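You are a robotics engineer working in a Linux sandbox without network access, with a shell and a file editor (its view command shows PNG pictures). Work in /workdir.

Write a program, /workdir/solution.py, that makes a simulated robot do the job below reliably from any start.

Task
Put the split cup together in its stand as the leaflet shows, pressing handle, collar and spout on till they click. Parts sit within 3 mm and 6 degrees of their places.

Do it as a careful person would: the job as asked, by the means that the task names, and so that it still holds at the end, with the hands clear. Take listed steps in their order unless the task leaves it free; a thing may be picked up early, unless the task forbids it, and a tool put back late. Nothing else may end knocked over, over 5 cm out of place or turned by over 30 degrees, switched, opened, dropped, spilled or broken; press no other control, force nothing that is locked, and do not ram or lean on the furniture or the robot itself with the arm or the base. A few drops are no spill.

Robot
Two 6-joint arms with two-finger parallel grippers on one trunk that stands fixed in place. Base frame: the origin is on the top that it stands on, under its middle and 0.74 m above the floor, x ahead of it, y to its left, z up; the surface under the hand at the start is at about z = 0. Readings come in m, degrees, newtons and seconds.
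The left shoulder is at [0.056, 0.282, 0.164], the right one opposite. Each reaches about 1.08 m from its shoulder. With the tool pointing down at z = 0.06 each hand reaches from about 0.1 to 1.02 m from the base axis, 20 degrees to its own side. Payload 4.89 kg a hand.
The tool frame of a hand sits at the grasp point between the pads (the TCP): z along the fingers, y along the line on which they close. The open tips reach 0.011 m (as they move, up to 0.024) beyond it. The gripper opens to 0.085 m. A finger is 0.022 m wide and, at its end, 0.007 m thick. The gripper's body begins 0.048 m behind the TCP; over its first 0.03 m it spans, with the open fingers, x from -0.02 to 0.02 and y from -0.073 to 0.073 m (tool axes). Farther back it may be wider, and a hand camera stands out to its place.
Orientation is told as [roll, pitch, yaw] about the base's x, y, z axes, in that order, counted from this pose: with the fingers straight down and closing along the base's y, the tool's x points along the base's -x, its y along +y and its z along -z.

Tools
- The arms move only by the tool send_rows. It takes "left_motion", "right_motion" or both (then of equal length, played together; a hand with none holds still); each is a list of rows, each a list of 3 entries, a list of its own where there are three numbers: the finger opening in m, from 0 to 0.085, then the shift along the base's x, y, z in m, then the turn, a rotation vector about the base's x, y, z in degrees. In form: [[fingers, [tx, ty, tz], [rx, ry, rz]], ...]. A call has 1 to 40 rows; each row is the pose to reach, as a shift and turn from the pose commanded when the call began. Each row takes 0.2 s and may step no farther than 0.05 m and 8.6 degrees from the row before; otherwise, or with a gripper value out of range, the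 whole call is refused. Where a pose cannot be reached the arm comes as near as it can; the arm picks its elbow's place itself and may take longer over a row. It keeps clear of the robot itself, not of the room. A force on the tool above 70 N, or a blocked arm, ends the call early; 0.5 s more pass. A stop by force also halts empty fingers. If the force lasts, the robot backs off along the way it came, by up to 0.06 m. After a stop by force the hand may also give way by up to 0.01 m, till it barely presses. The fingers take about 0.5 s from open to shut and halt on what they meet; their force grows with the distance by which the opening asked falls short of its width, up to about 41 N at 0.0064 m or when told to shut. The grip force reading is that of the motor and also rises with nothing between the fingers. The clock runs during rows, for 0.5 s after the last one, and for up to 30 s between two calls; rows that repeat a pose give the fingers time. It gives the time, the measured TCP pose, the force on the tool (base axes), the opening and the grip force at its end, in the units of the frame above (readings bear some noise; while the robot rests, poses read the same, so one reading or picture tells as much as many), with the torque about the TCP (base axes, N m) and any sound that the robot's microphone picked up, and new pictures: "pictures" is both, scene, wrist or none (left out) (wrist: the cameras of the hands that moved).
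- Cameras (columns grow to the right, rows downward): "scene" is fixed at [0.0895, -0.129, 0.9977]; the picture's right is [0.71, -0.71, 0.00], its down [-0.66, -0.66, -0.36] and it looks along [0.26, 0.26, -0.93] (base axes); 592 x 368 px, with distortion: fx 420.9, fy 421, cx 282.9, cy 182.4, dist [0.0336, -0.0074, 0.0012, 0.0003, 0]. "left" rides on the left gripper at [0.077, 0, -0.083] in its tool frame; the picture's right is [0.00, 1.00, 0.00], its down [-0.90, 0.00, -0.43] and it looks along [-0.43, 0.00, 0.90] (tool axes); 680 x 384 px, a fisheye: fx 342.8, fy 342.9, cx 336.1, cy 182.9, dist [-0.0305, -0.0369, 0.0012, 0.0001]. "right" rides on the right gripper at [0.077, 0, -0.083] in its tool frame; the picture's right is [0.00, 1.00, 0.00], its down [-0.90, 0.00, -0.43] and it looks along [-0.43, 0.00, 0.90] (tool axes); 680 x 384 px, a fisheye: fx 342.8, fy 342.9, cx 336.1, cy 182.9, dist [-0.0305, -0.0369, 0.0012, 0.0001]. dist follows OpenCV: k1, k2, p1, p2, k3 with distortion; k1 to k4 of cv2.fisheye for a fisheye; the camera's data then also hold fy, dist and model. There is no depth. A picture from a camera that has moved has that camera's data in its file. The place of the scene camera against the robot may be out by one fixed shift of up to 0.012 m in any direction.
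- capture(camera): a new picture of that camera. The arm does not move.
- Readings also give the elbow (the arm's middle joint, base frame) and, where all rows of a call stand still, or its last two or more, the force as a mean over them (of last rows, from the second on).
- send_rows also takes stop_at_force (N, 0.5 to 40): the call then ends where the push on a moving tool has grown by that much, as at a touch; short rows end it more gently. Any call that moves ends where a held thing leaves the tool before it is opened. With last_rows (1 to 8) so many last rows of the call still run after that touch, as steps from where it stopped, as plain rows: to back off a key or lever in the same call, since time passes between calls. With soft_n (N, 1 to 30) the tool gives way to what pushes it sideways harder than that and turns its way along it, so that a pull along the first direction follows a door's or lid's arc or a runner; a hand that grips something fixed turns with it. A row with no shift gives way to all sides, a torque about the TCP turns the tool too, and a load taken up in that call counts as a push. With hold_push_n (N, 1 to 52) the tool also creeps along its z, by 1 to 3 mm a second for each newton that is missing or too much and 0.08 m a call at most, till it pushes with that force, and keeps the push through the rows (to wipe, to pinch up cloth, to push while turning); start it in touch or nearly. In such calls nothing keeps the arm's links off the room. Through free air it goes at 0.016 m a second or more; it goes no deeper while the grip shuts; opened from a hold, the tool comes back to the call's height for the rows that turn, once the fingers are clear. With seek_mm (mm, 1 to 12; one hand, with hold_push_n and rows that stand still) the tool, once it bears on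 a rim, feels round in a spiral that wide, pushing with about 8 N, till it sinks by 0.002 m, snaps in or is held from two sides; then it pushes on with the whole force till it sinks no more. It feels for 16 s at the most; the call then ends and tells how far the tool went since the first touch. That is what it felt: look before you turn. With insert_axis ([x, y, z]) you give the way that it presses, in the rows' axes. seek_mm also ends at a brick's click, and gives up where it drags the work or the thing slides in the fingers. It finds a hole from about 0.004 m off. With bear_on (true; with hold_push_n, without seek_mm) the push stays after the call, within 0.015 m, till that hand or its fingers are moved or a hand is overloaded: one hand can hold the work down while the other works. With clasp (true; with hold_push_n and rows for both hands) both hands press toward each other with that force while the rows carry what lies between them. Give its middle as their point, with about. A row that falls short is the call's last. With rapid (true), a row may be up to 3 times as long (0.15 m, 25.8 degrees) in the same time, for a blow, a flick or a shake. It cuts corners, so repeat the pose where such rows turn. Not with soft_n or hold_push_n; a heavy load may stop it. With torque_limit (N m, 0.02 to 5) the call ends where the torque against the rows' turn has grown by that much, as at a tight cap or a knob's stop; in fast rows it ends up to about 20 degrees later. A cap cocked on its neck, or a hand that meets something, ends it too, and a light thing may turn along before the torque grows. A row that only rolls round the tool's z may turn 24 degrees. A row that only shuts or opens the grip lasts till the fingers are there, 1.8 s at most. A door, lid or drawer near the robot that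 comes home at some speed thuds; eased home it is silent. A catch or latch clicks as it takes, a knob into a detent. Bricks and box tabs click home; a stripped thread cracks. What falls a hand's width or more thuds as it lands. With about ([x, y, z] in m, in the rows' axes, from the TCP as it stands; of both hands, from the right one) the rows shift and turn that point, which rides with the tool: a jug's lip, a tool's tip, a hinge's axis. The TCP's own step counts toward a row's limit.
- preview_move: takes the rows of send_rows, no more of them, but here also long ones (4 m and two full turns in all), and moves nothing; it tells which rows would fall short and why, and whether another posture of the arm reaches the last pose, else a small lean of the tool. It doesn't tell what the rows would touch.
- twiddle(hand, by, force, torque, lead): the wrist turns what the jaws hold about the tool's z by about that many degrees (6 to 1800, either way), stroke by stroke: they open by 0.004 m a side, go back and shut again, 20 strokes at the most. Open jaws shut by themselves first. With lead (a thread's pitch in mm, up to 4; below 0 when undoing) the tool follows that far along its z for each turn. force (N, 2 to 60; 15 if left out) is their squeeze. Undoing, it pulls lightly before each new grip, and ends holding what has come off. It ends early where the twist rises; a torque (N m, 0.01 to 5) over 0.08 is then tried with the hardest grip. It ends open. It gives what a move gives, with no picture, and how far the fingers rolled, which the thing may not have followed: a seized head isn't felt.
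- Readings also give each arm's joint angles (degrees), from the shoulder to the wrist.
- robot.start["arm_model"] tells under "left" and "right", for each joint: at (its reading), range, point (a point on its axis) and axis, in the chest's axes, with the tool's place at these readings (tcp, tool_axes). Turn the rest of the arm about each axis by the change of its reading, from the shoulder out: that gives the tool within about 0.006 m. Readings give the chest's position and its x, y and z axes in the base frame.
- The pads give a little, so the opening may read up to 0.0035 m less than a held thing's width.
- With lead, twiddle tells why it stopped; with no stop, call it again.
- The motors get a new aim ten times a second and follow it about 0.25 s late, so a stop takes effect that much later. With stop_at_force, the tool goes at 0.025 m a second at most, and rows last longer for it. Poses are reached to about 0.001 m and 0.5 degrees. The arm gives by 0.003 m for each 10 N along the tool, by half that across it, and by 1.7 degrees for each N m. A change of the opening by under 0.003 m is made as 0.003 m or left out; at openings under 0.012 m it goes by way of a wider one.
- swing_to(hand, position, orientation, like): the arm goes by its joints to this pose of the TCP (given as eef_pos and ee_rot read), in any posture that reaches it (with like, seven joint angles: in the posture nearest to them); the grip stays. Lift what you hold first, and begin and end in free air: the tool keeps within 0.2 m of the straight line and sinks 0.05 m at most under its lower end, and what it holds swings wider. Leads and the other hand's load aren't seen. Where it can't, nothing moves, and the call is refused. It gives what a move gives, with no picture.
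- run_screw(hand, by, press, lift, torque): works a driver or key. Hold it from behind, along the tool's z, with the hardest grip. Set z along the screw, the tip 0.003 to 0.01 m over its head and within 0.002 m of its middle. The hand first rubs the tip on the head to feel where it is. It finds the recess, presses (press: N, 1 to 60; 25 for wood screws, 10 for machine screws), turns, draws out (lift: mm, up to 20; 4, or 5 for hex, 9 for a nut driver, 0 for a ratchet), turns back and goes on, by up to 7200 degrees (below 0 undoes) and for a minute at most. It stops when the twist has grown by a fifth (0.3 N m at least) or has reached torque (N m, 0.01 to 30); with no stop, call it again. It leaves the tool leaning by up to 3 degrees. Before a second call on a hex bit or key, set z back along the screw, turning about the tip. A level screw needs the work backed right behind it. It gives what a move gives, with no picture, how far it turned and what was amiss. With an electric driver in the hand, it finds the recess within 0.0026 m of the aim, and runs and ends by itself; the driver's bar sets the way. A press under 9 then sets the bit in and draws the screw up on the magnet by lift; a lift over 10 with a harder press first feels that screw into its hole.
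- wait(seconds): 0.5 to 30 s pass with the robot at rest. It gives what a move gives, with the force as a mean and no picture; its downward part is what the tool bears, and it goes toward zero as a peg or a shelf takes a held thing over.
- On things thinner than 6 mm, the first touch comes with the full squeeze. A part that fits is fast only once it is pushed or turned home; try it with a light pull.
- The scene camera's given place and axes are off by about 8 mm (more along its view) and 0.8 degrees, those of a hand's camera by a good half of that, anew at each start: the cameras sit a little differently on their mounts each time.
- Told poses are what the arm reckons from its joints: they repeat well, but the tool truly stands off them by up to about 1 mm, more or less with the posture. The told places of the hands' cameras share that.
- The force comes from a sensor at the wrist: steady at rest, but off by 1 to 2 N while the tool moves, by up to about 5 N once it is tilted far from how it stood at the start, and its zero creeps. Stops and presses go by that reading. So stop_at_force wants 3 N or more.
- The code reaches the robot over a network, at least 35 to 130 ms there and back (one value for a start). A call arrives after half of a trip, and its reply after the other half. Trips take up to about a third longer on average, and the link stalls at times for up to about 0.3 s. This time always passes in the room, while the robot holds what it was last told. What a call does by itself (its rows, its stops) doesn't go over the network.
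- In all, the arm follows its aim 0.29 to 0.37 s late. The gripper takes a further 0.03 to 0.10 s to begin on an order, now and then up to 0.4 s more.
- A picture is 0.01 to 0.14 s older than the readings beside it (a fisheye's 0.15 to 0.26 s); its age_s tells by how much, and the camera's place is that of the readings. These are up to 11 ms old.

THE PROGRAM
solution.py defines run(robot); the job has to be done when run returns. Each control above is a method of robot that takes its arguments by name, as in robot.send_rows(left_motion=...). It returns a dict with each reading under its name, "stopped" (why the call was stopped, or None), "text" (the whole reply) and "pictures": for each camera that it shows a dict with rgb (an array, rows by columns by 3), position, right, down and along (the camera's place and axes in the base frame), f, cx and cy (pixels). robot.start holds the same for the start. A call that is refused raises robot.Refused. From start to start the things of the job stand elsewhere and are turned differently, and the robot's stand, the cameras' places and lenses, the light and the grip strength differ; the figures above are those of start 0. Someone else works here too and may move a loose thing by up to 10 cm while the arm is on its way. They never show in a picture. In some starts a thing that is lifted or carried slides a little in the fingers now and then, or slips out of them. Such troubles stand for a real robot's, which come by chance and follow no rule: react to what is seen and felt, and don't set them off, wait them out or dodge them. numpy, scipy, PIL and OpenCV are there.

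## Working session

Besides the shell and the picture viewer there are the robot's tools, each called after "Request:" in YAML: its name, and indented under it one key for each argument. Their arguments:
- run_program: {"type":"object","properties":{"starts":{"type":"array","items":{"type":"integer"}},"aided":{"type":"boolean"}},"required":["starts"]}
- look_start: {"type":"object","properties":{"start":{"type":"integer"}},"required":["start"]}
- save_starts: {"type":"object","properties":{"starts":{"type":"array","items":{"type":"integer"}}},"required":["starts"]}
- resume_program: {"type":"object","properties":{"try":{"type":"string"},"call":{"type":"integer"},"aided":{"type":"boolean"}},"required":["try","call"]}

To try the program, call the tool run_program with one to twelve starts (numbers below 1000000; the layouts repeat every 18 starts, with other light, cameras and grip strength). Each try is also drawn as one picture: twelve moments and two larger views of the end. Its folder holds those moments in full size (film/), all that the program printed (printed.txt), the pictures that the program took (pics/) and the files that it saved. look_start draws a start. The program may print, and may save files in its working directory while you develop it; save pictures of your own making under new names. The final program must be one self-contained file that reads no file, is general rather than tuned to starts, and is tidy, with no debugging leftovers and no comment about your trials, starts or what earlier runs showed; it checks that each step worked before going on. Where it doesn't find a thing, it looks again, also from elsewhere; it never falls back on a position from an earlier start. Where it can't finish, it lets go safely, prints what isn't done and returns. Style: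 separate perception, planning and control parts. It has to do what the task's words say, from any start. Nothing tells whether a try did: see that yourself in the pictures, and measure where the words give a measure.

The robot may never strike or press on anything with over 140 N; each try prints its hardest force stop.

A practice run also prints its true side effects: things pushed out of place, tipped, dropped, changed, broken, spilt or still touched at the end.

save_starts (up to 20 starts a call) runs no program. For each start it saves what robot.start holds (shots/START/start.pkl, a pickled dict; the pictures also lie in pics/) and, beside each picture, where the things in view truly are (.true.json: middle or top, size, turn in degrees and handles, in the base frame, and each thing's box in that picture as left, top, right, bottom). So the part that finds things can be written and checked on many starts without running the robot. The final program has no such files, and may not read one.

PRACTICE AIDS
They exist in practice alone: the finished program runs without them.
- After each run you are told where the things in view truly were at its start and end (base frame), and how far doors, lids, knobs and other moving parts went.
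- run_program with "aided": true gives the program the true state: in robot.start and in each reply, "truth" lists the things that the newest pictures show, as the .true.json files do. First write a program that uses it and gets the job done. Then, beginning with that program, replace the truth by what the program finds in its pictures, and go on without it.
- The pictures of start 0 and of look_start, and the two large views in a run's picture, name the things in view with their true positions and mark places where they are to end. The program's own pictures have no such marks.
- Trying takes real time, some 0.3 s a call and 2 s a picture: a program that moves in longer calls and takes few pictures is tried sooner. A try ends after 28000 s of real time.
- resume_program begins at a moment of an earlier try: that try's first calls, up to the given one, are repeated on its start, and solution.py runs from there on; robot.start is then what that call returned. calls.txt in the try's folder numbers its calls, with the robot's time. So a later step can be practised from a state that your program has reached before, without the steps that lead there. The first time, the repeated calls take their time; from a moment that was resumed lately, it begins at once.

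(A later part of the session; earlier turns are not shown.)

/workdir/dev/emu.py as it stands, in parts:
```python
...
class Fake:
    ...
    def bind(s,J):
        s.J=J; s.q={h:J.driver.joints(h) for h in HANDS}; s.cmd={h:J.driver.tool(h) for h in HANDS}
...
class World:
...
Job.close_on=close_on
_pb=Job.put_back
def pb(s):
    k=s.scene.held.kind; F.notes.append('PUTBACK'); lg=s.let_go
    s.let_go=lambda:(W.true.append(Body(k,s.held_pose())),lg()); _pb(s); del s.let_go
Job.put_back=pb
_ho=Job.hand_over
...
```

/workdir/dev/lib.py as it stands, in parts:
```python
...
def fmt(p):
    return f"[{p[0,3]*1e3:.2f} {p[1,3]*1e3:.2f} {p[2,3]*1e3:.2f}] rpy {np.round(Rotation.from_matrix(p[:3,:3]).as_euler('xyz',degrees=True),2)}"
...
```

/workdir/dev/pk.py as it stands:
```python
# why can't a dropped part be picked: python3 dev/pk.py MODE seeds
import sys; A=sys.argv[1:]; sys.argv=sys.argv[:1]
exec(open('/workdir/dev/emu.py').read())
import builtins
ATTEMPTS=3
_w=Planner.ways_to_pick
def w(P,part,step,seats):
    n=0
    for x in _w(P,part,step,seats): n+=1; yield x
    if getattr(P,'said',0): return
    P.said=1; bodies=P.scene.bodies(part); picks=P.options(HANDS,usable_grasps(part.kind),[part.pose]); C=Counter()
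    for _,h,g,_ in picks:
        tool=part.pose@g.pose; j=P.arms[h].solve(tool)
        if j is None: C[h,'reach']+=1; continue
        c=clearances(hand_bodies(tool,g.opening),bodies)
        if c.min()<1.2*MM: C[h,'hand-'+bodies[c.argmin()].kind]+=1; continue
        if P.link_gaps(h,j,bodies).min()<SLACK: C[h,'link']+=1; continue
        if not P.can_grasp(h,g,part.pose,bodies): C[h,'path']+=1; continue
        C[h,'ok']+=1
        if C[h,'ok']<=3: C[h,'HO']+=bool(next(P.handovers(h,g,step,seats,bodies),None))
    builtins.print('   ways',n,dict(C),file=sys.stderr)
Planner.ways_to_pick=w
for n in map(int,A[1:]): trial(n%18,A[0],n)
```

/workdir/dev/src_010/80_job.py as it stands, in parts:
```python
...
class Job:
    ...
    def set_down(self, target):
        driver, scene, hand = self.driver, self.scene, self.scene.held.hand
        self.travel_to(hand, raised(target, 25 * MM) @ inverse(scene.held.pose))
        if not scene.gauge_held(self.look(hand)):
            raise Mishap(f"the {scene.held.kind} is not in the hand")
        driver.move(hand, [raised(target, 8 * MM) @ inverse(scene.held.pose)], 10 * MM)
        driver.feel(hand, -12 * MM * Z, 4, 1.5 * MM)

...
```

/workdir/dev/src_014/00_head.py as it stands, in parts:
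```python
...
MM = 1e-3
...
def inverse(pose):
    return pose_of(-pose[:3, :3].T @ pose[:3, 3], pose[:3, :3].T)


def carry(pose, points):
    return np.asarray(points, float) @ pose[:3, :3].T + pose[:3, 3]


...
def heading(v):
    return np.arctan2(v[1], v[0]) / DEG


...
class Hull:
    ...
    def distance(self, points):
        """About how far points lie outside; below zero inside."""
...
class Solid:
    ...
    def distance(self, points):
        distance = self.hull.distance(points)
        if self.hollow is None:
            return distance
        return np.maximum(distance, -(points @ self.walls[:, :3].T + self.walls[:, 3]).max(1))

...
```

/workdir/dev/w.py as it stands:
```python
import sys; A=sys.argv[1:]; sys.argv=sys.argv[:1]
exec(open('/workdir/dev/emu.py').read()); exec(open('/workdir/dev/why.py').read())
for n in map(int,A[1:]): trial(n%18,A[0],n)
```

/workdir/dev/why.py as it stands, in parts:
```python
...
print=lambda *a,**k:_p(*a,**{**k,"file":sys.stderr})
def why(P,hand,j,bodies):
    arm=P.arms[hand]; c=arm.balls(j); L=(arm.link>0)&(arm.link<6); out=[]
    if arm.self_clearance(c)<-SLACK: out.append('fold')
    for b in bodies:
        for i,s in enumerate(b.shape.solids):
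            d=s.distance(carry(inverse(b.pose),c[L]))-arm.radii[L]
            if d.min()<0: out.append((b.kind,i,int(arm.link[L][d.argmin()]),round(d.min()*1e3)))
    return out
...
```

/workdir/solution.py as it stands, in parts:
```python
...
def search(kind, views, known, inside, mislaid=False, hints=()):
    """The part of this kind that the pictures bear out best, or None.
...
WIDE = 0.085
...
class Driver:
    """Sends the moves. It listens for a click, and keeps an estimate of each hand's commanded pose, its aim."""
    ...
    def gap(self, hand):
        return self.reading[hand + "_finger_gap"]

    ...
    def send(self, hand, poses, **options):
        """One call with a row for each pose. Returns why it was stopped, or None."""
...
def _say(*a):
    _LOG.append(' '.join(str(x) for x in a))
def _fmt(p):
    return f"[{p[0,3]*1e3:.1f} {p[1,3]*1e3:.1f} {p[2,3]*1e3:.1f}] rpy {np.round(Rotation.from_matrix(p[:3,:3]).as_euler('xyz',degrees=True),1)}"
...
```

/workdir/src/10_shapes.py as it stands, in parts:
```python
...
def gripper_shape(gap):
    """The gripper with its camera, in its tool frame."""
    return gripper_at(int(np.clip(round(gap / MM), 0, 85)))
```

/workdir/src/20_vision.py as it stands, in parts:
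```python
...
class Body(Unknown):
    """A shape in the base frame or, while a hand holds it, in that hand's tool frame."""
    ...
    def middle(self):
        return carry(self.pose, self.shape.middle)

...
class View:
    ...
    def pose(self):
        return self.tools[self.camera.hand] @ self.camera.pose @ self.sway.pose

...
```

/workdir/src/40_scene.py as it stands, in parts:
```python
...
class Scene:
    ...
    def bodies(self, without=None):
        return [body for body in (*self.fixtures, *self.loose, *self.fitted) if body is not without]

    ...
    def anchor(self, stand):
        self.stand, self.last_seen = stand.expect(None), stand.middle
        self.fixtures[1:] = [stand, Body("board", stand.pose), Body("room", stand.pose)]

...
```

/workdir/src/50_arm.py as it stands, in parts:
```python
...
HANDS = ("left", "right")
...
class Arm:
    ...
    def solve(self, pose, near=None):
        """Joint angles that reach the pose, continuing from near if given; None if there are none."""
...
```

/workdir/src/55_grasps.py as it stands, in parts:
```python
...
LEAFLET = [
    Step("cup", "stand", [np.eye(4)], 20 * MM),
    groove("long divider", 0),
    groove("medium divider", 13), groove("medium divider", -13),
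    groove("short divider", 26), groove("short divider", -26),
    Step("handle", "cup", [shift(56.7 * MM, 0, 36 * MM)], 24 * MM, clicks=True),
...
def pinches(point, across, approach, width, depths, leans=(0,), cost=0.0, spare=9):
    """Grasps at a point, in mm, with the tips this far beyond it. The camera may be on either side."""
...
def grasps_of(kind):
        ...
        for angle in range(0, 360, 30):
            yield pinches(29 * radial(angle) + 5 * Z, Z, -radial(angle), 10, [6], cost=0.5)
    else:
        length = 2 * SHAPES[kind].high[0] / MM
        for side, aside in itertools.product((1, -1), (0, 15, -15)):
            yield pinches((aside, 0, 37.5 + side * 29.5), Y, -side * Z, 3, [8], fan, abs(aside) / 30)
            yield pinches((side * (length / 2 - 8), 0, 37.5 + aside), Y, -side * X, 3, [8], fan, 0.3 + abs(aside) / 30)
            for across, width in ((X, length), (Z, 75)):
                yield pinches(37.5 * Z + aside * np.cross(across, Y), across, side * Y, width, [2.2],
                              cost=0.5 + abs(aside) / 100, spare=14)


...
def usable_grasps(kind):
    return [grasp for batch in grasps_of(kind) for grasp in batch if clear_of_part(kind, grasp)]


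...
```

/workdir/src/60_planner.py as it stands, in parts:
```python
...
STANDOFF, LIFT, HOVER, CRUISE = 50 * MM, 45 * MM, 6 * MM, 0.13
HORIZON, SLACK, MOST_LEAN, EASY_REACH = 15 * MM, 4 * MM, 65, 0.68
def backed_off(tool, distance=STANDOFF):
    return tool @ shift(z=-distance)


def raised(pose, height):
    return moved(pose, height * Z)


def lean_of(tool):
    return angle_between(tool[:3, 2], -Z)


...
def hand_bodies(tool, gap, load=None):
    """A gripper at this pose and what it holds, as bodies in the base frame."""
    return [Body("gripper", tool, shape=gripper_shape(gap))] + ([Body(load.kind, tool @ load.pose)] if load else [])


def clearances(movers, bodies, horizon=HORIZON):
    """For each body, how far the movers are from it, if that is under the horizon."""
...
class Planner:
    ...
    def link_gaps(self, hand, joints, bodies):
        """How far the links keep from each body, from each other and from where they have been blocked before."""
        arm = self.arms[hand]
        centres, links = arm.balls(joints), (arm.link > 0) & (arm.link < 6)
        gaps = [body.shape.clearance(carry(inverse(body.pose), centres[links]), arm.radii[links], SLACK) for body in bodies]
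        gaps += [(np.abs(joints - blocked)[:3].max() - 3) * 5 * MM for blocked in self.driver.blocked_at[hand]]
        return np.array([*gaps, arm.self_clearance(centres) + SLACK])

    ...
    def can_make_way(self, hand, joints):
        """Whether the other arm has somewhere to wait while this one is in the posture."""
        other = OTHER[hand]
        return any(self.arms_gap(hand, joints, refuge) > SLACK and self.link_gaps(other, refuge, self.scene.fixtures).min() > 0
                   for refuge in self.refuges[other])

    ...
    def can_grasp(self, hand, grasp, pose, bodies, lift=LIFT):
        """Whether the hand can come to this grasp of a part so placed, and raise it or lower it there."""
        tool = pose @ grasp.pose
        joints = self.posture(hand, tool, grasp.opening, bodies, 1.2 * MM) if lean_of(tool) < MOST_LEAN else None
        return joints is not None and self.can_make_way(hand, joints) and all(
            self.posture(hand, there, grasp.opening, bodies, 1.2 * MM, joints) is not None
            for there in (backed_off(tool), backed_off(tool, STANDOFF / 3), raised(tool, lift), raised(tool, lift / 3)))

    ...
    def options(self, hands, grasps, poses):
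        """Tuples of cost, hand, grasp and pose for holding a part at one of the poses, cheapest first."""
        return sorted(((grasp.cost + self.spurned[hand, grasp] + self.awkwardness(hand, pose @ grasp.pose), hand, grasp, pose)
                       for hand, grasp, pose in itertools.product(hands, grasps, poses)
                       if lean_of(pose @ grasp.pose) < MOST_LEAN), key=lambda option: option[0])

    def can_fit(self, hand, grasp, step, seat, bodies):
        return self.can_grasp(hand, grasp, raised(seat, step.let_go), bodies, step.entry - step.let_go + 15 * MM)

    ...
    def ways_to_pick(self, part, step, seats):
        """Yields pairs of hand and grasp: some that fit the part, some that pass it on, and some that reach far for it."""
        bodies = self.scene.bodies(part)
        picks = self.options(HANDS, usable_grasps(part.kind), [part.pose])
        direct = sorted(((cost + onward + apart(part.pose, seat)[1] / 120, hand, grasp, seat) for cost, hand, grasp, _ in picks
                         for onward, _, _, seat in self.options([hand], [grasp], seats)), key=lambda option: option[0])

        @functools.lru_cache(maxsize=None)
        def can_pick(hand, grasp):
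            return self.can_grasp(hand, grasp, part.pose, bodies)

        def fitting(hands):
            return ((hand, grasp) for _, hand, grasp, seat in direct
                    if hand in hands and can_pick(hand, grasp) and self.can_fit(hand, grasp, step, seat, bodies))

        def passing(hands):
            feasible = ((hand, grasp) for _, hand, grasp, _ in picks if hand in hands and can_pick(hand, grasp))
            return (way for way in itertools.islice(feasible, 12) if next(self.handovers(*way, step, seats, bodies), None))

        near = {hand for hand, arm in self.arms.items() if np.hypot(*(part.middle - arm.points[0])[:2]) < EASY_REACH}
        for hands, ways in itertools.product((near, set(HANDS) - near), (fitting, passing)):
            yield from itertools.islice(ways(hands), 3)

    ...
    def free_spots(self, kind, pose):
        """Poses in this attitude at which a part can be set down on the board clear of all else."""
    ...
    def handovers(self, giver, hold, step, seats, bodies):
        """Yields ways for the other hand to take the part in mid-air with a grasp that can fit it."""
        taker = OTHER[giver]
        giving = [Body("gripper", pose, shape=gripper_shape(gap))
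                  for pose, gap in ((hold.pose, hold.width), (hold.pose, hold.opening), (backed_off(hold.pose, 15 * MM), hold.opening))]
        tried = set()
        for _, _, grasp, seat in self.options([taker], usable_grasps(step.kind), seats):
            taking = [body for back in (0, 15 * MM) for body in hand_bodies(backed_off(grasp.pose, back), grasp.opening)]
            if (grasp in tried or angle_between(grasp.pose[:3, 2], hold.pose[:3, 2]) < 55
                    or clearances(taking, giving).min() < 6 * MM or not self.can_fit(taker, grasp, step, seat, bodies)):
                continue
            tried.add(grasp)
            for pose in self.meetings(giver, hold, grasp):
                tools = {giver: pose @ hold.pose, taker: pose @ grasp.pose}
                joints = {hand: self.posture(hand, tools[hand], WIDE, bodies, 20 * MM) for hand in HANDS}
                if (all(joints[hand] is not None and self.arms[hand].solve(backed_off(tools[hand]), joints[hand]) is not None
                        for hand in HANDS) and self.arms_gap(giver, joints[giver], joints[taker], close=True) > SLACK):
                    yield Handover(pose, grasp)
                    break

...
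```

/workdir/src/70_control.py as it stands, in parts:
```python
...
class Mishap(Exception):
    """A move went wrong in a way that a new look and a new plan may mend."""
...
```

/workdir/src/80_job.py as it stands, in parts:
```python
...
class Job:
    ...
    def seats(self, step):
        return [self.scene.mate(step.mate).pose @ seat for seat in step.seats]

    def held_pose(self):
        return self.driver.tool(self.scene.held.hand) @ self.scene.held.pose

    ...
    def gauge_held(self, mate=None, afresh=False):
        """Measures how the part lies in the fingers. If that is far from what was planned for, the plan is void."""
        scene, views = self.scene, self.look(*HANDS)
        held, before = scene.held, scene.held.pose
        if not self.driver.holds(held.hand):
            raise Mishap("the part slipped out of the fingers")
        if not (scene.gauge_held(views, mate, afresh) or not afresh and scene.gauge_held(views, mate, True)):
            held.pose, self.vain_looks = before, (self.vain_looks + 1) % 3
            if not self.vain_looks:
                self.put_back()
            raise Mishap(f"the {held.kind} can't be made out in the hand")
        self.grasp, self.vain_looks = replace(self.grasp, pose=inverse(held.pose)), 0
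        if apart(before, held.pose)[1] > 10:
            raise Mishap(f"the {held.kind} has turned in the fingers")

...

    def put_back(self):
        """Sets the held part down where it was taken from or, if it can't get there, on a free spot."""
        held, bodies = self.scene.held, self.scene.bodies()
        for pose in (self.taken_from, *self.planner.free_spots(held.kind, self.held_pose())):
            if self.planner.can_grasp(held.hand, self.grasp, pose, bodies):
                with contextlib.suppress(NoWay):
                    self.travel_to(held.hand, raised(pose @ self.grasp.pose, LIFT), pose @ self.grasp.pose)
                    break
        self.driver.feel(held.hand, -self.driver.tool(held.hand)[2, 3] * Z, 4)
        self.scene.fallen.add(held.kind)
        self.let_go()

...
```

```bash
cd /workdir && python3 - <<'E'
p='/workdir/src/55_grasps.py'; s=open(p).read()
s=s.replace("yield pinches(37.5 * Z + aside * np.cross(across, Y)","yield pinches(37.5 * Z + 1.2 * aside * np.cross(across, Y)")
open(p,'w').write(s)
E
export OMP_NUM_THREADS=1; sed -i 's/^for n in map/ATTEMPTS=3\nfor n in map/' dev/w.py; python3 dev/w.py drop 2 > /tmp/a.txt 2>&1 & python3 dev/pk.py drop 13 45 66 > /tmp/b.txt 2>&1; wait; head -30 /tmp/a.txt | cut -c1-330; cut -c1-200 /tmp/b.txt
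```

```text
Trying again, as the part slipped out of the fingers.
refuges apart 1 reach_for
  left start [ 73. -10. 118. 116. 117.  73.] [] goal [  0. -17.  93.  77.  90.   0.] [0.42  0.285 0.42 ] [] other [ 44.   4. 111. 115.  90. -46.]
    0.13 1 68 1 [(6, ['arms'])] [(41, ['arms'])]
    0.17 1 68 1 [(6, ['arms'])] [(41, ['arms'])]
  right start [ 44.   4. 111. 115.  90. -46.] [] goal [ 70.  59.  36.  84. 100. -42.] [0.2518 0.3703 0.0924] [] other [  0. -17.  93.  77.  90.   0.]
    0.13 1 88 6 [(29, ['arms'])] [(85, ['arms'])]
    0.17 2 96 8 [(29, ['arms'])] [(93, ['arms'])]
refuges apart 1 reach_for
  left start [ 73. -10. 118. 116. 117.  73.] [] goal [  0. -17.  93.  77.  90.   0.] [0.42  0.285 0.42 ] [] other [ 44.   4. 111. 115.  90. -46.]
    0.13 1 68 1 [(6, ['arms'])] [(41, ['arms'])]
    0.17 1 68 1 [(6, ['arms'])] [(41, ['arms'])]
  right start [ 44.   4. 111. 115.  90. -46.] [] goal [  69.   49.   57.  106.   90. -134.] [0.2255 0.3722 0.095 ] [] other [  0. -17.  93.  77.  90.   0.]
    0.13 1 72 5 [(38, ['arms'])] [(63, ['arms'])]
    0.17 2 78 8 [(36, ['arms'])] [(72, ['arms'])]
refuges apart 1 reach_for
  left start [ 73. -10. 118. 116. 117.  73.] [] goal [  0. -17.  93.  77.  90.   0.] [0.42  0.285 0.42 ] [] other [ 44.   4. 111. 115.  90. -46.]
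    0.13 1 68 1 [(6, ['arms'])] [(41, ['arms'])]
    0.17 1 68 1 [(6, ['arms'])] [(41, ['arms'])]
  right start [ 44.   4. 111. 115.  90. -46.] [] goal [ 70.  59.  36.  84. 100. 138.] [0.2518 0.3703 0.0924] [] other [  0. -17.  93.  77.  90.   0.]
    0.13 1 106 6 [(35, ['arms'])] [(103, ['arms'])]
    0.17 2 115 8 [(36, ['arms'])] [(112, ['arms'])]
Trying again, as there is no way to take the handle.
refuges apart 1 reach_for
  right start [  0. -17. 116.  98.  90.   0.] [] goal [ 70.  59.  36.  84. 100. -42.] [0.2518 0.3703 0.0924] [] other [  0. -17.  93.  77.  90.   0.]
    0.13 1 120 6 [(71, ['arms'])] [(117, ['arms'])]
    0.17 1 129 8 [(76, ['arms'])] [(126, ['arms'])]
refuges apart 1 reach_for
  right start [  0. -17. 116.  98.  90.   0.] [] goal [  69.   49.   57.  106.   90. -134.] [0.2255 0.3722 0.095 ] [] other [  0. -17.  93.  77.  90.   0.]
    0.13 1 106 5 [(66, ['arms'])] [(100, ['arms'])]
   ways 0 {('right', 'hand-stand'): 6, ('right', 'ok'): 6, ('right', 'HO'): 0, ('left', 'ok'): 6, ('left', 'HO'): 0, ('left', 'hand-stand'): 6}
13 L13 FAILED the short divider could not be fitted 92s short divider fell at [ 0.345 -0.06   0.011] up [ 0. -1.  0.] {'there is no way to take the short divider.': 2} 
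   ways 0 {('right', 'hand-board'): 6, ('right', 'ok'): 6, ('right', 'HO'): 0, ('left', 'ok'): 6, ('left', 'HO'): 0, ('left', 'hand-board'): 6}
45 L9 FAILED the short divider could not be fitted 85s short divider fell at [ 0.455 -0.362  0.011] up [ 0. -1.  0.] {'there is no way to take the short divider.': 2} 
   ways 0 {('left', 'hand-stand'): 6, ('left', 'ok'): 4, ('left', 'HO'): 0, ('left', 'hand-handle'): 2, ('right', 'ok'): 4, ('right', 'HO'): 0, ('right', 'hand-handle'): 2, ('right', 'hand-stand'): 6}
66 L12 FAILED the short divider could not be fitted 59s short divider fell at [0.304 0.133 0.011] up [0. 1. 0.] {'there is no way to take the short divider.': 2} 
```

```bash
cd /workdir && export OMP_NUM_THREADS=1; python3 dev/pk.py plain 2 2>&1 | cut -c1-330 & cat > dev/m.py <<'E'
import sys; sys.argv=sys.argv[:1]
exec(open('/workdir/dev/emu.py').read())
W=World(2,'plain',2); print([(b.kind,b.middle.round(3),round(heading(b.pose[:3,0]))) for b in W.true if b.kind in('handle','cup','collar')])
F=Fake(W.st); J=Job(F); F.bind(J); J.scene.anchor(Body('stand',W.S)); P=J.planner
J.scene.fitted=[Body('cup',W.S)]
step=LEAFLET[4]; seats=J.seats(step)
for hold in usable_grasps('short divider'):
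    if hold.width==.075 and hold.pose[1,3]>0 and hold.pose[2,1]>0:
        giving=[Body("gripper", pose, shape=gripper_shape(gap)) for pose, gap in ((hold.pose, hold.width), (hold.pose, hold.opening), (backed_off(hold.pose, 15 * MM), hold.opening))]
        print('hold',hold.pose[:3,3])
        for g in usable_grasps('short divider'):
            if g.width==.003 and g.pose[2,2]<-.9 and g.pose[1,1]>0:
                taking = [body for back in (0, 15 * MM) for body in hand_bodies(backed_off(g.pose, back), g.opening)]
                c=clearances(taking,giving).min()
                if c>2*MM: print('   ',g.pose[:3,3],g.pose[:3,2],round(c*1e3,1),[P.can_fit('right',g,step,s,J.scene.bodies()) for s in seats])
E
python3 dev/m.py; wait; grep -m3 -E "PLAN handle|HANDOVER|FIND.*handle" runs/014_start38/log.txt | cut -c1-200
```

```text
[('cup', array([0.177, 0.181, 0.046]), -38), ('handle', array([0.234, 0.351, 0.018]), 23), ('collar', array([0.406, 0.157, 0.017]), -86)]
hold [0.     0.0127 0.0375]
hold [-0.018   0.0127  0.0375]
    [0.015  0.     0.0833] [ 0.  0. -1.] 5.1 [True, False, True, False]
    [0.0192 0.     0.0828] [-0.2588  0.     -0.9659] 12.1 [False, False, False, False]
hold [0.018  0.0127 0.0375]
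    [-0.015   0.      0.0833] [ 0.  0. -1.] 5.1 [True, False, True, False]
    [-0.0192  0.      0.0828] [ 0.2588  0.     -0.9659] 12.1 [False, False, False, False]
2 L2 ok 24s   {'HO-han': 1}
PLAN handle 1.1s ('left', 'grasp', '[44.5 20.7 2.6] rpy [180.  75.  90.]', 'w', 14.5, 'lean 14')
PLAN handle 0.5s ('left', 'grasp', '[44.5 23.6 3.3] rpy [180.  75.  90.]', 'w', 14.5, 'lean 15')
PLAN handle 0.4s ('left', 'grasp', '[44.5 20.7 -4.4] rpy [180.  75.  90.]', 'w', 14.5, 'lean 15')
```

```bash
cd /workdir && sed -i 's/clearances(taking, giving).min() < 6 \* MM/clearances(taking, giving).min() < SLACK/' src/60_planner.py && cat > dev/m.py <<'E'
import sys; A=sys.argv[1:]; sys.argv=sys.argv[:1]
exec(open('/workdir/dev/emu.py').read()); exec(open('/workdir/dev/why.py').read()); print=builtins.print
W=World(int(A[0])%18,'plain',int(A[0])); F=Fake(W.st); J=Job(F); F.bind(J); J.scene.anchor(Body('stand',W.S)); P=J.planner
J.scene.fitted=[Body('cup',W.S)]; J.scene.loose=[b for b in W.true if b.kind in('handle','collar','spout','lid')]; part=[b for b in W.true if b.kind=='handle'][0]
step=LEAFLET[6]; seats=J.seats(step); bodies=J.scene.bodies(part); print(fmt(part.pose))
for _,h,g,_ in P.options(['left'],usable_grasps('handle'),[part.pose]):
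    tool=part.pose@g.pose; j=P.arms[h].solve(tool)
    if j is None: continue
    gr=gripper_shape(g.opening); pts=carry(tool,gr.skin); bad=[(b.kind,i,round(s.distance(carry(inverse(b.pose),pts)).min()*1e3,1)) for b in bodies for i,s in enumerate(b.shape.solids)]
    bad=[x for x in bad if x[2]<1.2]
    if any(x[:2]==('board',0) for x in bad): continue
    ok=P.can_grasp(h,g,part.pose,bodies)
    print((g.pose[:3,3]*1e3).round(1),g.pose[:3,2].round(2),g.pose[:3,0].round(1),'lean %.0f'%lean_of(tool),j.round(0),bad,why(P,h,j,bodies),ok,ok and bool(next(P.handovers(h,g,step,seats,bodies),None)))
E
python3 dev/m.py 2
```

```text
[217.53 337.33 18.00] rpy [-90.   0.  23.]
[ 26.6 -20.8  29. ] [-0.26  0.97  0.  ] [-1.  -0.3  0. ] lean 15 [-30. -34. 158. 109.  92.  -7.] [] ['fold'] False False
[ 27.3 -23.7  29. ] [-0.26  0.97  0.  ] [-1.  -0.3  0. ] lean 15 [-30. -34. 157. 109.  92.  -7.] [] ['fold'] False False
[ 44.4 -20.7  -8.6] [0.   0.97 0.26] [ 0.  -0.3  1. ] lean 15 [ -1. -21. 156. 130. 104. -67.] [('board', 7, np.float64(-6.7))] [] False False
[ 28.  -26.1  29. ] [-0.26  0.97  0.  ] [-1.  -0.3  0. ] lean 15 [-30. -34. 157. 108.  92.  -7.] [] ['fold'] False False
[ 44.4 -23.6  -9.3] [0.   0.97 0.26] [ 0.  -0.3  1. ] lean 15 [ -1. -21. 156. 129. 104. -67.] [('board', 7, np.float64(-5.0))] [] False False
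[ 44.4 -20.7 -15.6] [0.   0.97 0.26] [ 0.  -0.3  1. ] lean 15 [  1. -19. 155. 130. 104. -65.] [('board', 7, np.float64(-6.1))] [] False False
[ 44.4 -26.1 -10. ] [0.   0.97 0.26] [ 0.  -0.3  1. ] lean 15 [ -0. -22. 155. 128. 104. -67.] [('board', 7, np.float64(-3.5))] [] False False
[ 44.4 -23.6 -16.3] [0.   0.97 0.26] [ 0.  -0.3  1. ] lean 15 [  1. -20. 155. 129. 104. -65.] [('board', 7, np.float64(-3.5))] [] False False
[ 44.4 -18.6 -13.7] [0.   0.87 0.5 ] [ 0.  -0.5  0.9] lean 30 [ 12.  -7. 149. 124. 114. -51.] [('board', 7, np.float64(-7.0))] [] False False
[ 44.4 -20.7  -8.6] [0.   0.97 0.26] [ 0.   0.3 -1. ] lean 15 [ -1. -21. 156. 130. 104. 113.] [('board', 7, np.float64(-6.7))] [] False False
[ 44.4 -26.1 -17. ] [0.   0.97 0.26] [ 0.  -0.3  1. ] lean 15 [  1. -20. 155. 128. 104. -65.] [('board', 7, np.float64(-1.4))] [] False False
[ 44.4 -21.2 -15.2] [0.   0.87 0.5 ] [ 0.  -0.5  0.9] lean 30 [ 12.  -7. 149. 123. 114. -51.] [('board', 7, np.float64(-4.4))] [] False False
[ 44.4 -18.6 -20.7] [0.   0.87 0.5 ] [ 0.  -0.5  0.9] lean 30 [ 13.  -6. 148. 123. 114. -50.] [('board', 7, np.float64(-7.7))] [] False False
[ 28.5 -23.4  29. ] [-0.5   0.87  0.  ] [-0.9 -0.5  0. ] lean 30 [-29. -16. 150. 104.  93.  -5.] [] [] True False
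[ 44.4 -23.6  -9.3] [0.   0.97 0.26] [ 0.   0.3 -1. ] lean 15 [ -1. -21. 156. 129. 104. 113.] [('board', 7, np.float64(-5.0))] [] False False
[ 44.4 -23.4 -16.5] [0.   0.87 0.5 ] [ 0.  -0.5  0.9] lean 30 [ 12.  -8. 148. 122. 114. -51.] [('board', 7, np.float64(-3.5))] [] False False
[ 44.4 -20.7 -15.6] [0.   0.97 0.26] [ 0.   0.3 -1. ] lean 15 [  1. -19. 155. 130. 104. 115.] [('board', 7, np.float64(-6.1))] [] False False
[ 44.4 -21.2 -22.2] [0.   0.87 0.5 ] [ 0.  -0.5  0.9] lean 30 [ 13.  -6. 148. 122. 114. -50.] [('board', 7, np.float64(-7.6))] [] False False
[ 44.4 -26.1 -10. ] [0.   0.97 0.26] [ 0.   0.3 -1. ] lean 15 [ -0. -22. 155. 128. 104. 113.] [('board', 7, np.float64(-3.5))] [] False False
[ 44.4 -18.6 -13.7] [0.   0.87 0.5 ] [ 0.   0.5 -0.9] lean 30 [ 12.  -7. 149. 124. 114. 129.] [('board', 7, np.float64(-7.0))] [] False False
[ 44.4 -23.6 -16.3] [0.   0.97 0.26] [ 0.   0.3 -1. ] lean 15 [  1. -20. 155. 129. 104. 115.] [('board', 7, np.float64(-3.5))] [] False False
[ 44.4 -23.4 -23.5] [0.   0.87 0.5 ] [ 0.  -0.5  0.9] lean 30 [ 13.  -7. 147. 122. 114. -50.] [('board', 7, np.float64(-6.7))] [] False False
[ 44.4 -21.2 -15.2] [0.   0.87 0.5 ] [ 0.   0.5 -0.9] lean 30 [ 12.  -7. 149. 123. 114. 129.] [('board', 7, np.float64(-4.4))] [] False False
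[ 44.4 -26.1 -17. ] [0.   0.97 0.26] [ 0.   0.3 -1. ] lean 15 [  1. -20. 155. 128. 104. 115.] [('board', 7, np.float64(-1.4))] [] False False
[ 44.4 -18.6 -20.7] [0.   0.87 0.5 ] [ 0.   0.5 -0.9] lean 30 [ 13.  -6. 148. 123. 114. 130.] [('board', 7, np.float64(-7.7))] [] False False
[ 44.4 -23.4 -16.5] [0.   0.87 0.5 ] [ 0.   0.5 -0.9] lean 30 [ 12.  -8. 148. 122. 114. 129.] [('board', 7, np.float64(-3.5))] [] False False
[ 44.4 -17.3 -20.3] [0.   0.71 0.71] [ 0.  -0.7  0.7] lean 45 [ 20.   5. 141. 112. 121. -37.] [('board', 7, np.float64(-6.4))] [] False False
[ 44.4 -21.2 -22.2] [0.   0.87 0.5 ] [ 0.   0.5 -0.9] lean 30 [ 13.  -6. 148. 122. 114. 130.] [('board', 7, np.float64(-7.6))] [] False False
[ 44.4 -19.1 -22.1] [0.   0.71 0.71] [ 0.  -0.7  0.7] lean 45 [ 20.   5. 141. 111. 121. -37.] [('board', 7, np.float64(-5.7))] [] False False
[ 44.4 -23.4 -23.5] [0.   0.87 0.5 ] [ 0.   0.5 -0.9] lean 30 [ 13.  -7. 147. 122. 114. 130.] [('board', 7, np.float64(-6.7))] [] False False
[ 44.4 -17.3 -27.3] [0.   0.71 0.71] [ 0.  -0.7  0.7] lean 45 [ 21.   6. 140. 111. 121. -36.] [('board', 7, np.float64(-3.5))] [] False False
[ 44.4 -19.1 -29.1] [0.   0.71 0.71] [ 0.  -0.7  0.7] lean 45 [ 21.   6. 140. 110. 121. -36.] [('board', 7, np.float64(-2.7))] [] False False
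[ 44.4 -17.3 -20.3] [0.   0.71 0.71] [ 0.   0.7 -0.7] lean 45 [ 20.   5. 141. 112. 121. 143.] [('board', 7, np.float64(-6.4))] [] False False
[ 44.4 -19.1 -22.1] [0.   0.71 0.71] [ 0.   0.7 -0.7] lean 45 [ 20.   5. 141. 111. 121. 143.] [('board', 7, np.float64(-5.7))] [] False False
[ 44.4 -17.3 -27.3] [0.   0.71 0.71] [ 0.   0.7 -0.7] lean 45 [ 21.   6. 140. 111. 121. 144.] [('board', 7, np.float64(-3.5))] [] False False
[ 44.4 -19.1 -29.1] [0.   0.71 0.71] [ 0.   0.7 -0.7] lean 45 [ 21.   6. 140. 110. 121. 144.] [('board', 7, np.float64(-2.7))] [] False False
```

```bash
cd /workdir && python3 - <<'E'
def sub(p,a,b):
    p='/workdir/src/'+p; s=open(p).read(); assert s.count(a)==1,(p,a,s.count(a)); open(p,'w').write(s.replace(a,b))
sub('60_planner.py','''        """Yields pairs of hand and grasp: some that fit the part, some that pass it on, and some that reach far for it."""''',
'''        """Yields pairs of hand and grasp: some that can fit the part, some that can pass it on, then any that lift it."""''')
sub('60_planner.py','''        def passing(hands):
            feasible = ((hand, grasp) for _, hand, grasp, _ in picks if hand in hands and can_pick(hand, grasp))
            return (way for way in itertools.islice(feasible, 12) if next(self.handovers(*way, step, seats, bodies), None))
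''','''        def lifting(hands):
            return ((hand, grasp) for _, hand, grasp, _ in picks if hand in hands and can_pick(hand, grasp))

        def passing(hands):
            ways = itertools.islice(lifting(hands), 12)
            return (way for way in ways if next(self.handovers(*way, step, seats, bodies), None))
''')
sub('60_planner.py','''        for hands, ways in itertools.product((near, set(HANDS) - near), (fitting, passing)):
''','''        for hands, ways in (*itertools.product((near, set(HANDS) - near), (fitting, passing)), (HANDS, lifting)):
''')
sub('80_job.py','''    def put_back(self):
        """Sets the held part down where it was taken from or, if it can't get there, on a free spot."""
        held, bodies = self.scene.held, self.scene.bodies()
        for pose in (self.taken_from, *self.planner.free_spots(held.kind, self.held_pose())):
''','''    def set_down(self, elsewhere=False):
        """Sets the held part down where it was taken from or on a free spot."""
        held, bodies = self.scene.held, self.scene.bodies()
        spots = [spot for pose in (self.taken_from, self.held_pose()) for spot in self.planner.free_spots(held.kind, pose)]
        for pose in [*spots, self.taken_from] if elsewhere else [self.taken_from, *spots]:
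''')
sub('80_job.py','''            self.put_back()
            raise Mishap(f"there is no way to pass''','''            self.set_down(elsewhere=True)
            raise Mishap(f"there is no way to pass''')
p='/workdir/src/80_job.py'; s=open(p).read(); open(p,'w').write(s.replace('self.put_back()','self.set_down()'))
p='/workdir/dev/emu.py'; s=open(p).read()
s=s.replace("_pb=Job.put_back","_pb=Job.set_down").replace("def pb(s):","def pb(s,**kw):").replace("_pb(s); del","_pb(s,**kw); del").replace("Job.put_back=pb","Job.set_down=pb")
open(p,'w').write(s)
p='/workdir/dev/pk.py'; s=open(p).read()
s=s.replace("""        if not P.can_grasp(h,g,part.pose,bodies): C[h,'path']+=1; continue
""","""        if not P.can_grasp(h,g,part.pose,bodies):
            r='lean' if lean_of(tool)>=MOST_LEAN else 'way' if not P.can_make_way(h,j) else None
            for nm,t in (('back',backed_off(tool)),('back3',backed_off(tool,STANDOFF/3)),('up',raised(tool,LIFT)),('up3',raised(tool,LIFT/3))):
                q=P.arms[h].solve(t,j); c=clearances(hand_bodies(t,g.opening),bodies)
                r=r or (nm+'-reach' if q is None else nm+'-'+bodies[c.argmin()].kind if c.min()<1.2*MM else nm+'-link' if P.link_gaps(h,q,bodies).min()<SLACK else None)
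            C[h,r]+=1; continue
""")
open(p,'w').write(s)
E
export OMP_NUM_THREADS=1; python3 dev/pk.py drop 2 25 15 13 > /tmp/a.txt 2>&1 & (python3 dev/pk.py drop 45 66 63; python3 dev/pk.py move 12) > /tmp/b.txt 2>&1; wait; cat /tmp/a.txt /tmp/b.txt | cut -c1-560
```

```text
2 L2 ok 27s short divider fell at [ 0.393 -0.376  0.011] up [0. 1. 0.] {'there is no way to pass the handle to the other hand.': 1} {'HO-sho': 1, 'HO-han': 1, 'PUTBACK': 1}
   ways 0 {('right', 'reach'): 12, ('left', 'hand-board'): 2, ('left', 'way'): 7, ('left', 'reach'): 3}
25 L7 FAILED the long divider could not be fitted 4s long divider fell at [ 0.168 -0.237  0.011] up [0. 1. 0.] {'there is no way to take the long divider.': 2} 
   ways 0 {('left', 'reach'): 142, ('left', 'link'): 2, ('right', 'way'): 52, ('left', 'hand-board'): 8, ('right', 'hand-board'): 24, ('right', 'link'): 28, ('right', 'reach'): 48}
15 L15 FAILED the handle could not be fitted 16s short divider fell at [0.369 0.178 0.011] up [ 0. -1.  0.] {'there is no way to take the handle.': 3} {'HO-sho': 1}
13 L13 ok 23s short divider fell at [ 0.345 -0.06   0.011] up [ 0. -1.  0.]  {'HO-sho': 1, 'HO-han': 1}
45 L9 ok 22s short divider fell at [ 0.455 -0.362  0.011] up [ 0. -1.  0.]  {'HO-sho': 1, 'HO-han': 1}
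66 L12 ok 19s short divider fell at [0.304 0.133 0.011] up [0. 1. 0.]  {'HO-sho': 1}
   ways 0 {('right', 'hand-collar'): 17, ('left', 'hand-collar'): 17, ('right', 'hand-stand'): 36, ('left', 'hand-stand'): 34, ('left', 'hand-spout'): 10, ('left', 'hand-board'): 8, ('left', 'hand-cup'): 3, ('right', 'hand-cup'): 3, ('right', 'hand-spout'): 10, ('right', 'hand-board'): 8, ('right', 'reach'): 4, ('left', 'reach'): 5, ('right', 'hand-mast'): 6, ('left', 'hand-mast'): 5, ('left', 'way'): 2}
63 L9 FAILED the lid could not be fitted 17s lid fell at [ 0.233 -0.006  0.029] up [ 0.41  0.46 -0.79] {'there is no way to take the lid.': 2} {'HO-han': 1}
   ways 0 {('left', 'hand-board'): 26, ('left', 'hand-spout'): 32, ('left', 'up-spout'): 7, ('left', 'up3-spout'): 1, ('left', 'reach'): 4, ('left', 'hand-room'): 2, ('right', 'hand-spout'): 30, ('right', 'hand-board'): 25, ('right', 'up-spout'): 7, ('right', 'up3-spout'): 2, ('right', 'hand-room'): 2, ('right', 'reach'): 6}
12 L12 FAILED the collar could not be fitted 15s collar moved to [0.461 0.296 0.017] {'there is no way to take the collar.': 2} 
```

```bash
cd /workdir && cat dev/build.py && cat > dev/drop.py <<'E'

# ---- dev only: let go of parts on purpose to exercise the recovery ----
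_PLANS = [[('long divider', 'mid'), ('handle', 'mid'), ('lid', 'hover')],
          [('medium divider', 'lift'), ('collar', 'mid'), ('spout', 'mid')],
          [('short divider', 'mid'), ('spout', 'lift'), ('lid', 'mid')],
          [('cup', 'lift'), ('medium divider', 'mid'), ('collar', 'hover')],
          [('cup', 'mid'), ('short divider', 'hover'), ('handle', 'hover')],
          [('medium divider', 'high'), ('short divider', 'lift'), ('spout', 'hover')]]
_TODO = None
def _drop(job, when):
    global _TODO
    if _TODO is None:
        k = int(abs(job.driver.robot.start['left_eef_pos'][0] * 1e4 + job.driver.robot.start['right_eef_pos'][1] * 1e4) + 0.5)
        import os, re
        m = re.search(r'start(\d+)', os.getcwd()); k = int(m.group(1)) if m else k
        _TODO = list(_PLANS[k % len(_PLANS)]); print('drops', _TODO, bool(m))
    held = job.scene.held
    if held and (held.kind, when) in _TODO:
        _TODO.remove((held.kind, when)); d = job.driver; _say('DROP', held.kind, when, _fmt(job.held_pose()))
        d.opening[held.hand] = min(d.gap(held.hand) + 0.012, WIDE); d.send(held.hand, 3 * [d.aim[held.hand]])
        d.gripping.discard(held.hand); raise Mishap('the part was dropped on purpose')
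_pick = Job.pick
def _p(s, *a): _pick(s, *a); _drop(s, 'lift')
Job.pick = _p
_move = Driver.move
def _m(d, hand, path, *a):
    held = _JOB.scene.held
    if held and held.hand == hand and len(path) > 6 and _TODO:
        for when, part in (('high', 0.2), ('mid', 0.45)):
            if (held.kind, when) in _TODO: _move(d, hand, path[:int(len(path) * part) + 1], *a); _drop(_JOB, when)
    return _move(d, hand, path, *a)
Driver.move = _m
_lower = Job.lower
def _l(s, *a): _drop(s, 'hover'); return _lower(s, *a)
Job.lower = _l
E
python3 dev/build.py dev/drop.py && tail -5 solution.py
```

```text
import glob,sys
s=''.join(open(f).read() for f in sorted(glob.glob('/workdir/src/[0-9]*.py')))
if 'final' not in sys.argv: s+=open('/workdir/dev/tail.py').read()
for a in sys.argv[1:]:
    if a.endswith('.py'): s+=open(a).read()
compile(s,'solution.py','exec'); open('/workdir/solution.py','w').write(s); print(len(s.split('\n')),'lines')
2192 lines
    return _move(d, hand, path, *a)
Driver.move = _m
_lower = Job.lower
def _l(s, *a): _drop(s, 'hover'); return _lower(s, *a)
Job.lower = _l
```

```bash
cd /workdir && ls && wc -l src/* && cat dev/drop.py && cat dev/build.py && cat dev/s.sh
```

```text
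dev
pics
runs
shots
solution.py
src
start0
   226 src/00_head.py
   131 src/10_shapes.py
   288 src/20_vision.py
   209 src/30_search.py
   114 src/40_scene.py
    91 src/50_arm.py
   152 src/55_grasps.py
   317 src/60_planner.py
   148 src/70_control.py
   386 src/80_job.py
  2062 total

# ---- dev only: let go of parts on purpose to exercise the recovery ----
_PLANS = [[('long divider', 'mid'), ('handle', 'mid'), ('lid', 'hover')],
          [('medium divider', 'lift'), ('collar', 'mid'), ('spout', 'mid')],
          [('short divider', 'mid'), ('spout', 'lift'), ('lid', 'mid')],
          [('cup', 'lift'), ('medium divider', 'mid'), ('collar', 'hover')],
          [('cup', 'mid'), ('short divider', 'hover'), ('handle', 'hover')],
          [('medium divider', 'high'), ('short divider', 'lift'), ('spout', 'hover')]]
_TODO = None
def _drop(job, when):
    global _TODO
    if _TODO is None:
        k = int(abs(job.driver.robot.start['left_eef_pos'][0] * 1e4 + job.driver.robot.start['right_eef_pos'][1] * 1e4) + 0.5)
        import os, re
        m = re.search(r'start(\d+)', os.getcwd()); k = int(m.group(1)) if m else k
        _TODO = list(_PLANS[k % len(_PLANS)]); print('drops', _TODO, bool(m))
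    held = job.scene.held
    if held and (held.kind, when) in _TODO:
        _TODO.remove((held.kind, when)); d = job.driver; _say('DROP', held.kind, when, _fmt(job.held_pose()))
        d.opening[held.hand] = min(d.gap(held.hand) + 0.012, WIDE); d.send(held.hand, 3 * [d.aim[held.hand]])
        d.gripping.discard(held.hand); raise Mishap('the part was dropped on purpose')
_pick = Job.pick
def _p(s, *a): _pick(s, *a); _drop(s, 'lift')
Job.pick = _p
_move = Driver.move
def _m(d, hand, path, *a):
    held = _JOB.scene.held
    if held and held.hand == hand and len(path) > 6 and _TODO:
        for when, part in (('high', 0.2), ('mid', 0.45)):
            if (held.kind, when) in _TODO: _move(d, hand, path[:int(len(path) * part) + 1], *a); _drop(_JOB, when)
    return _move(d, hand, path, *a)
Driver.move = _m
_lower = Job.lower
def _l(s, *a): _drop(s, 'hover'); return _lower(s, *a)
Job.lower = _l
import glob,sys
s=''.join(open(f).read() for f in sorted(glob.glob('/workdir/src/[0-9]*.py')))
if 'final' not in sys.argv: s+=open('/workdir/dev/tail.py').read()
for a in sys.argv[1:]:
    if a.endswith('.py'): s+=open(a).read()
compile(s,'solution.py','exec'); open('/workdir/solution.py','w').write(s); print(len(s.split('\n')),'lines')
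#!/bin/bash
# short digest of a run
for d in "$@"; do echo "== $d"; grep -E "MISHAP|LOWER.*False|HANDOVER|Traceback|TRACK.*False|HELD.*False|PLACED.*False|left the tool|HEARD|heard: [^s]|blocked|reach|above" $d/log.txt | cut -c1-${W:-200}; done
```

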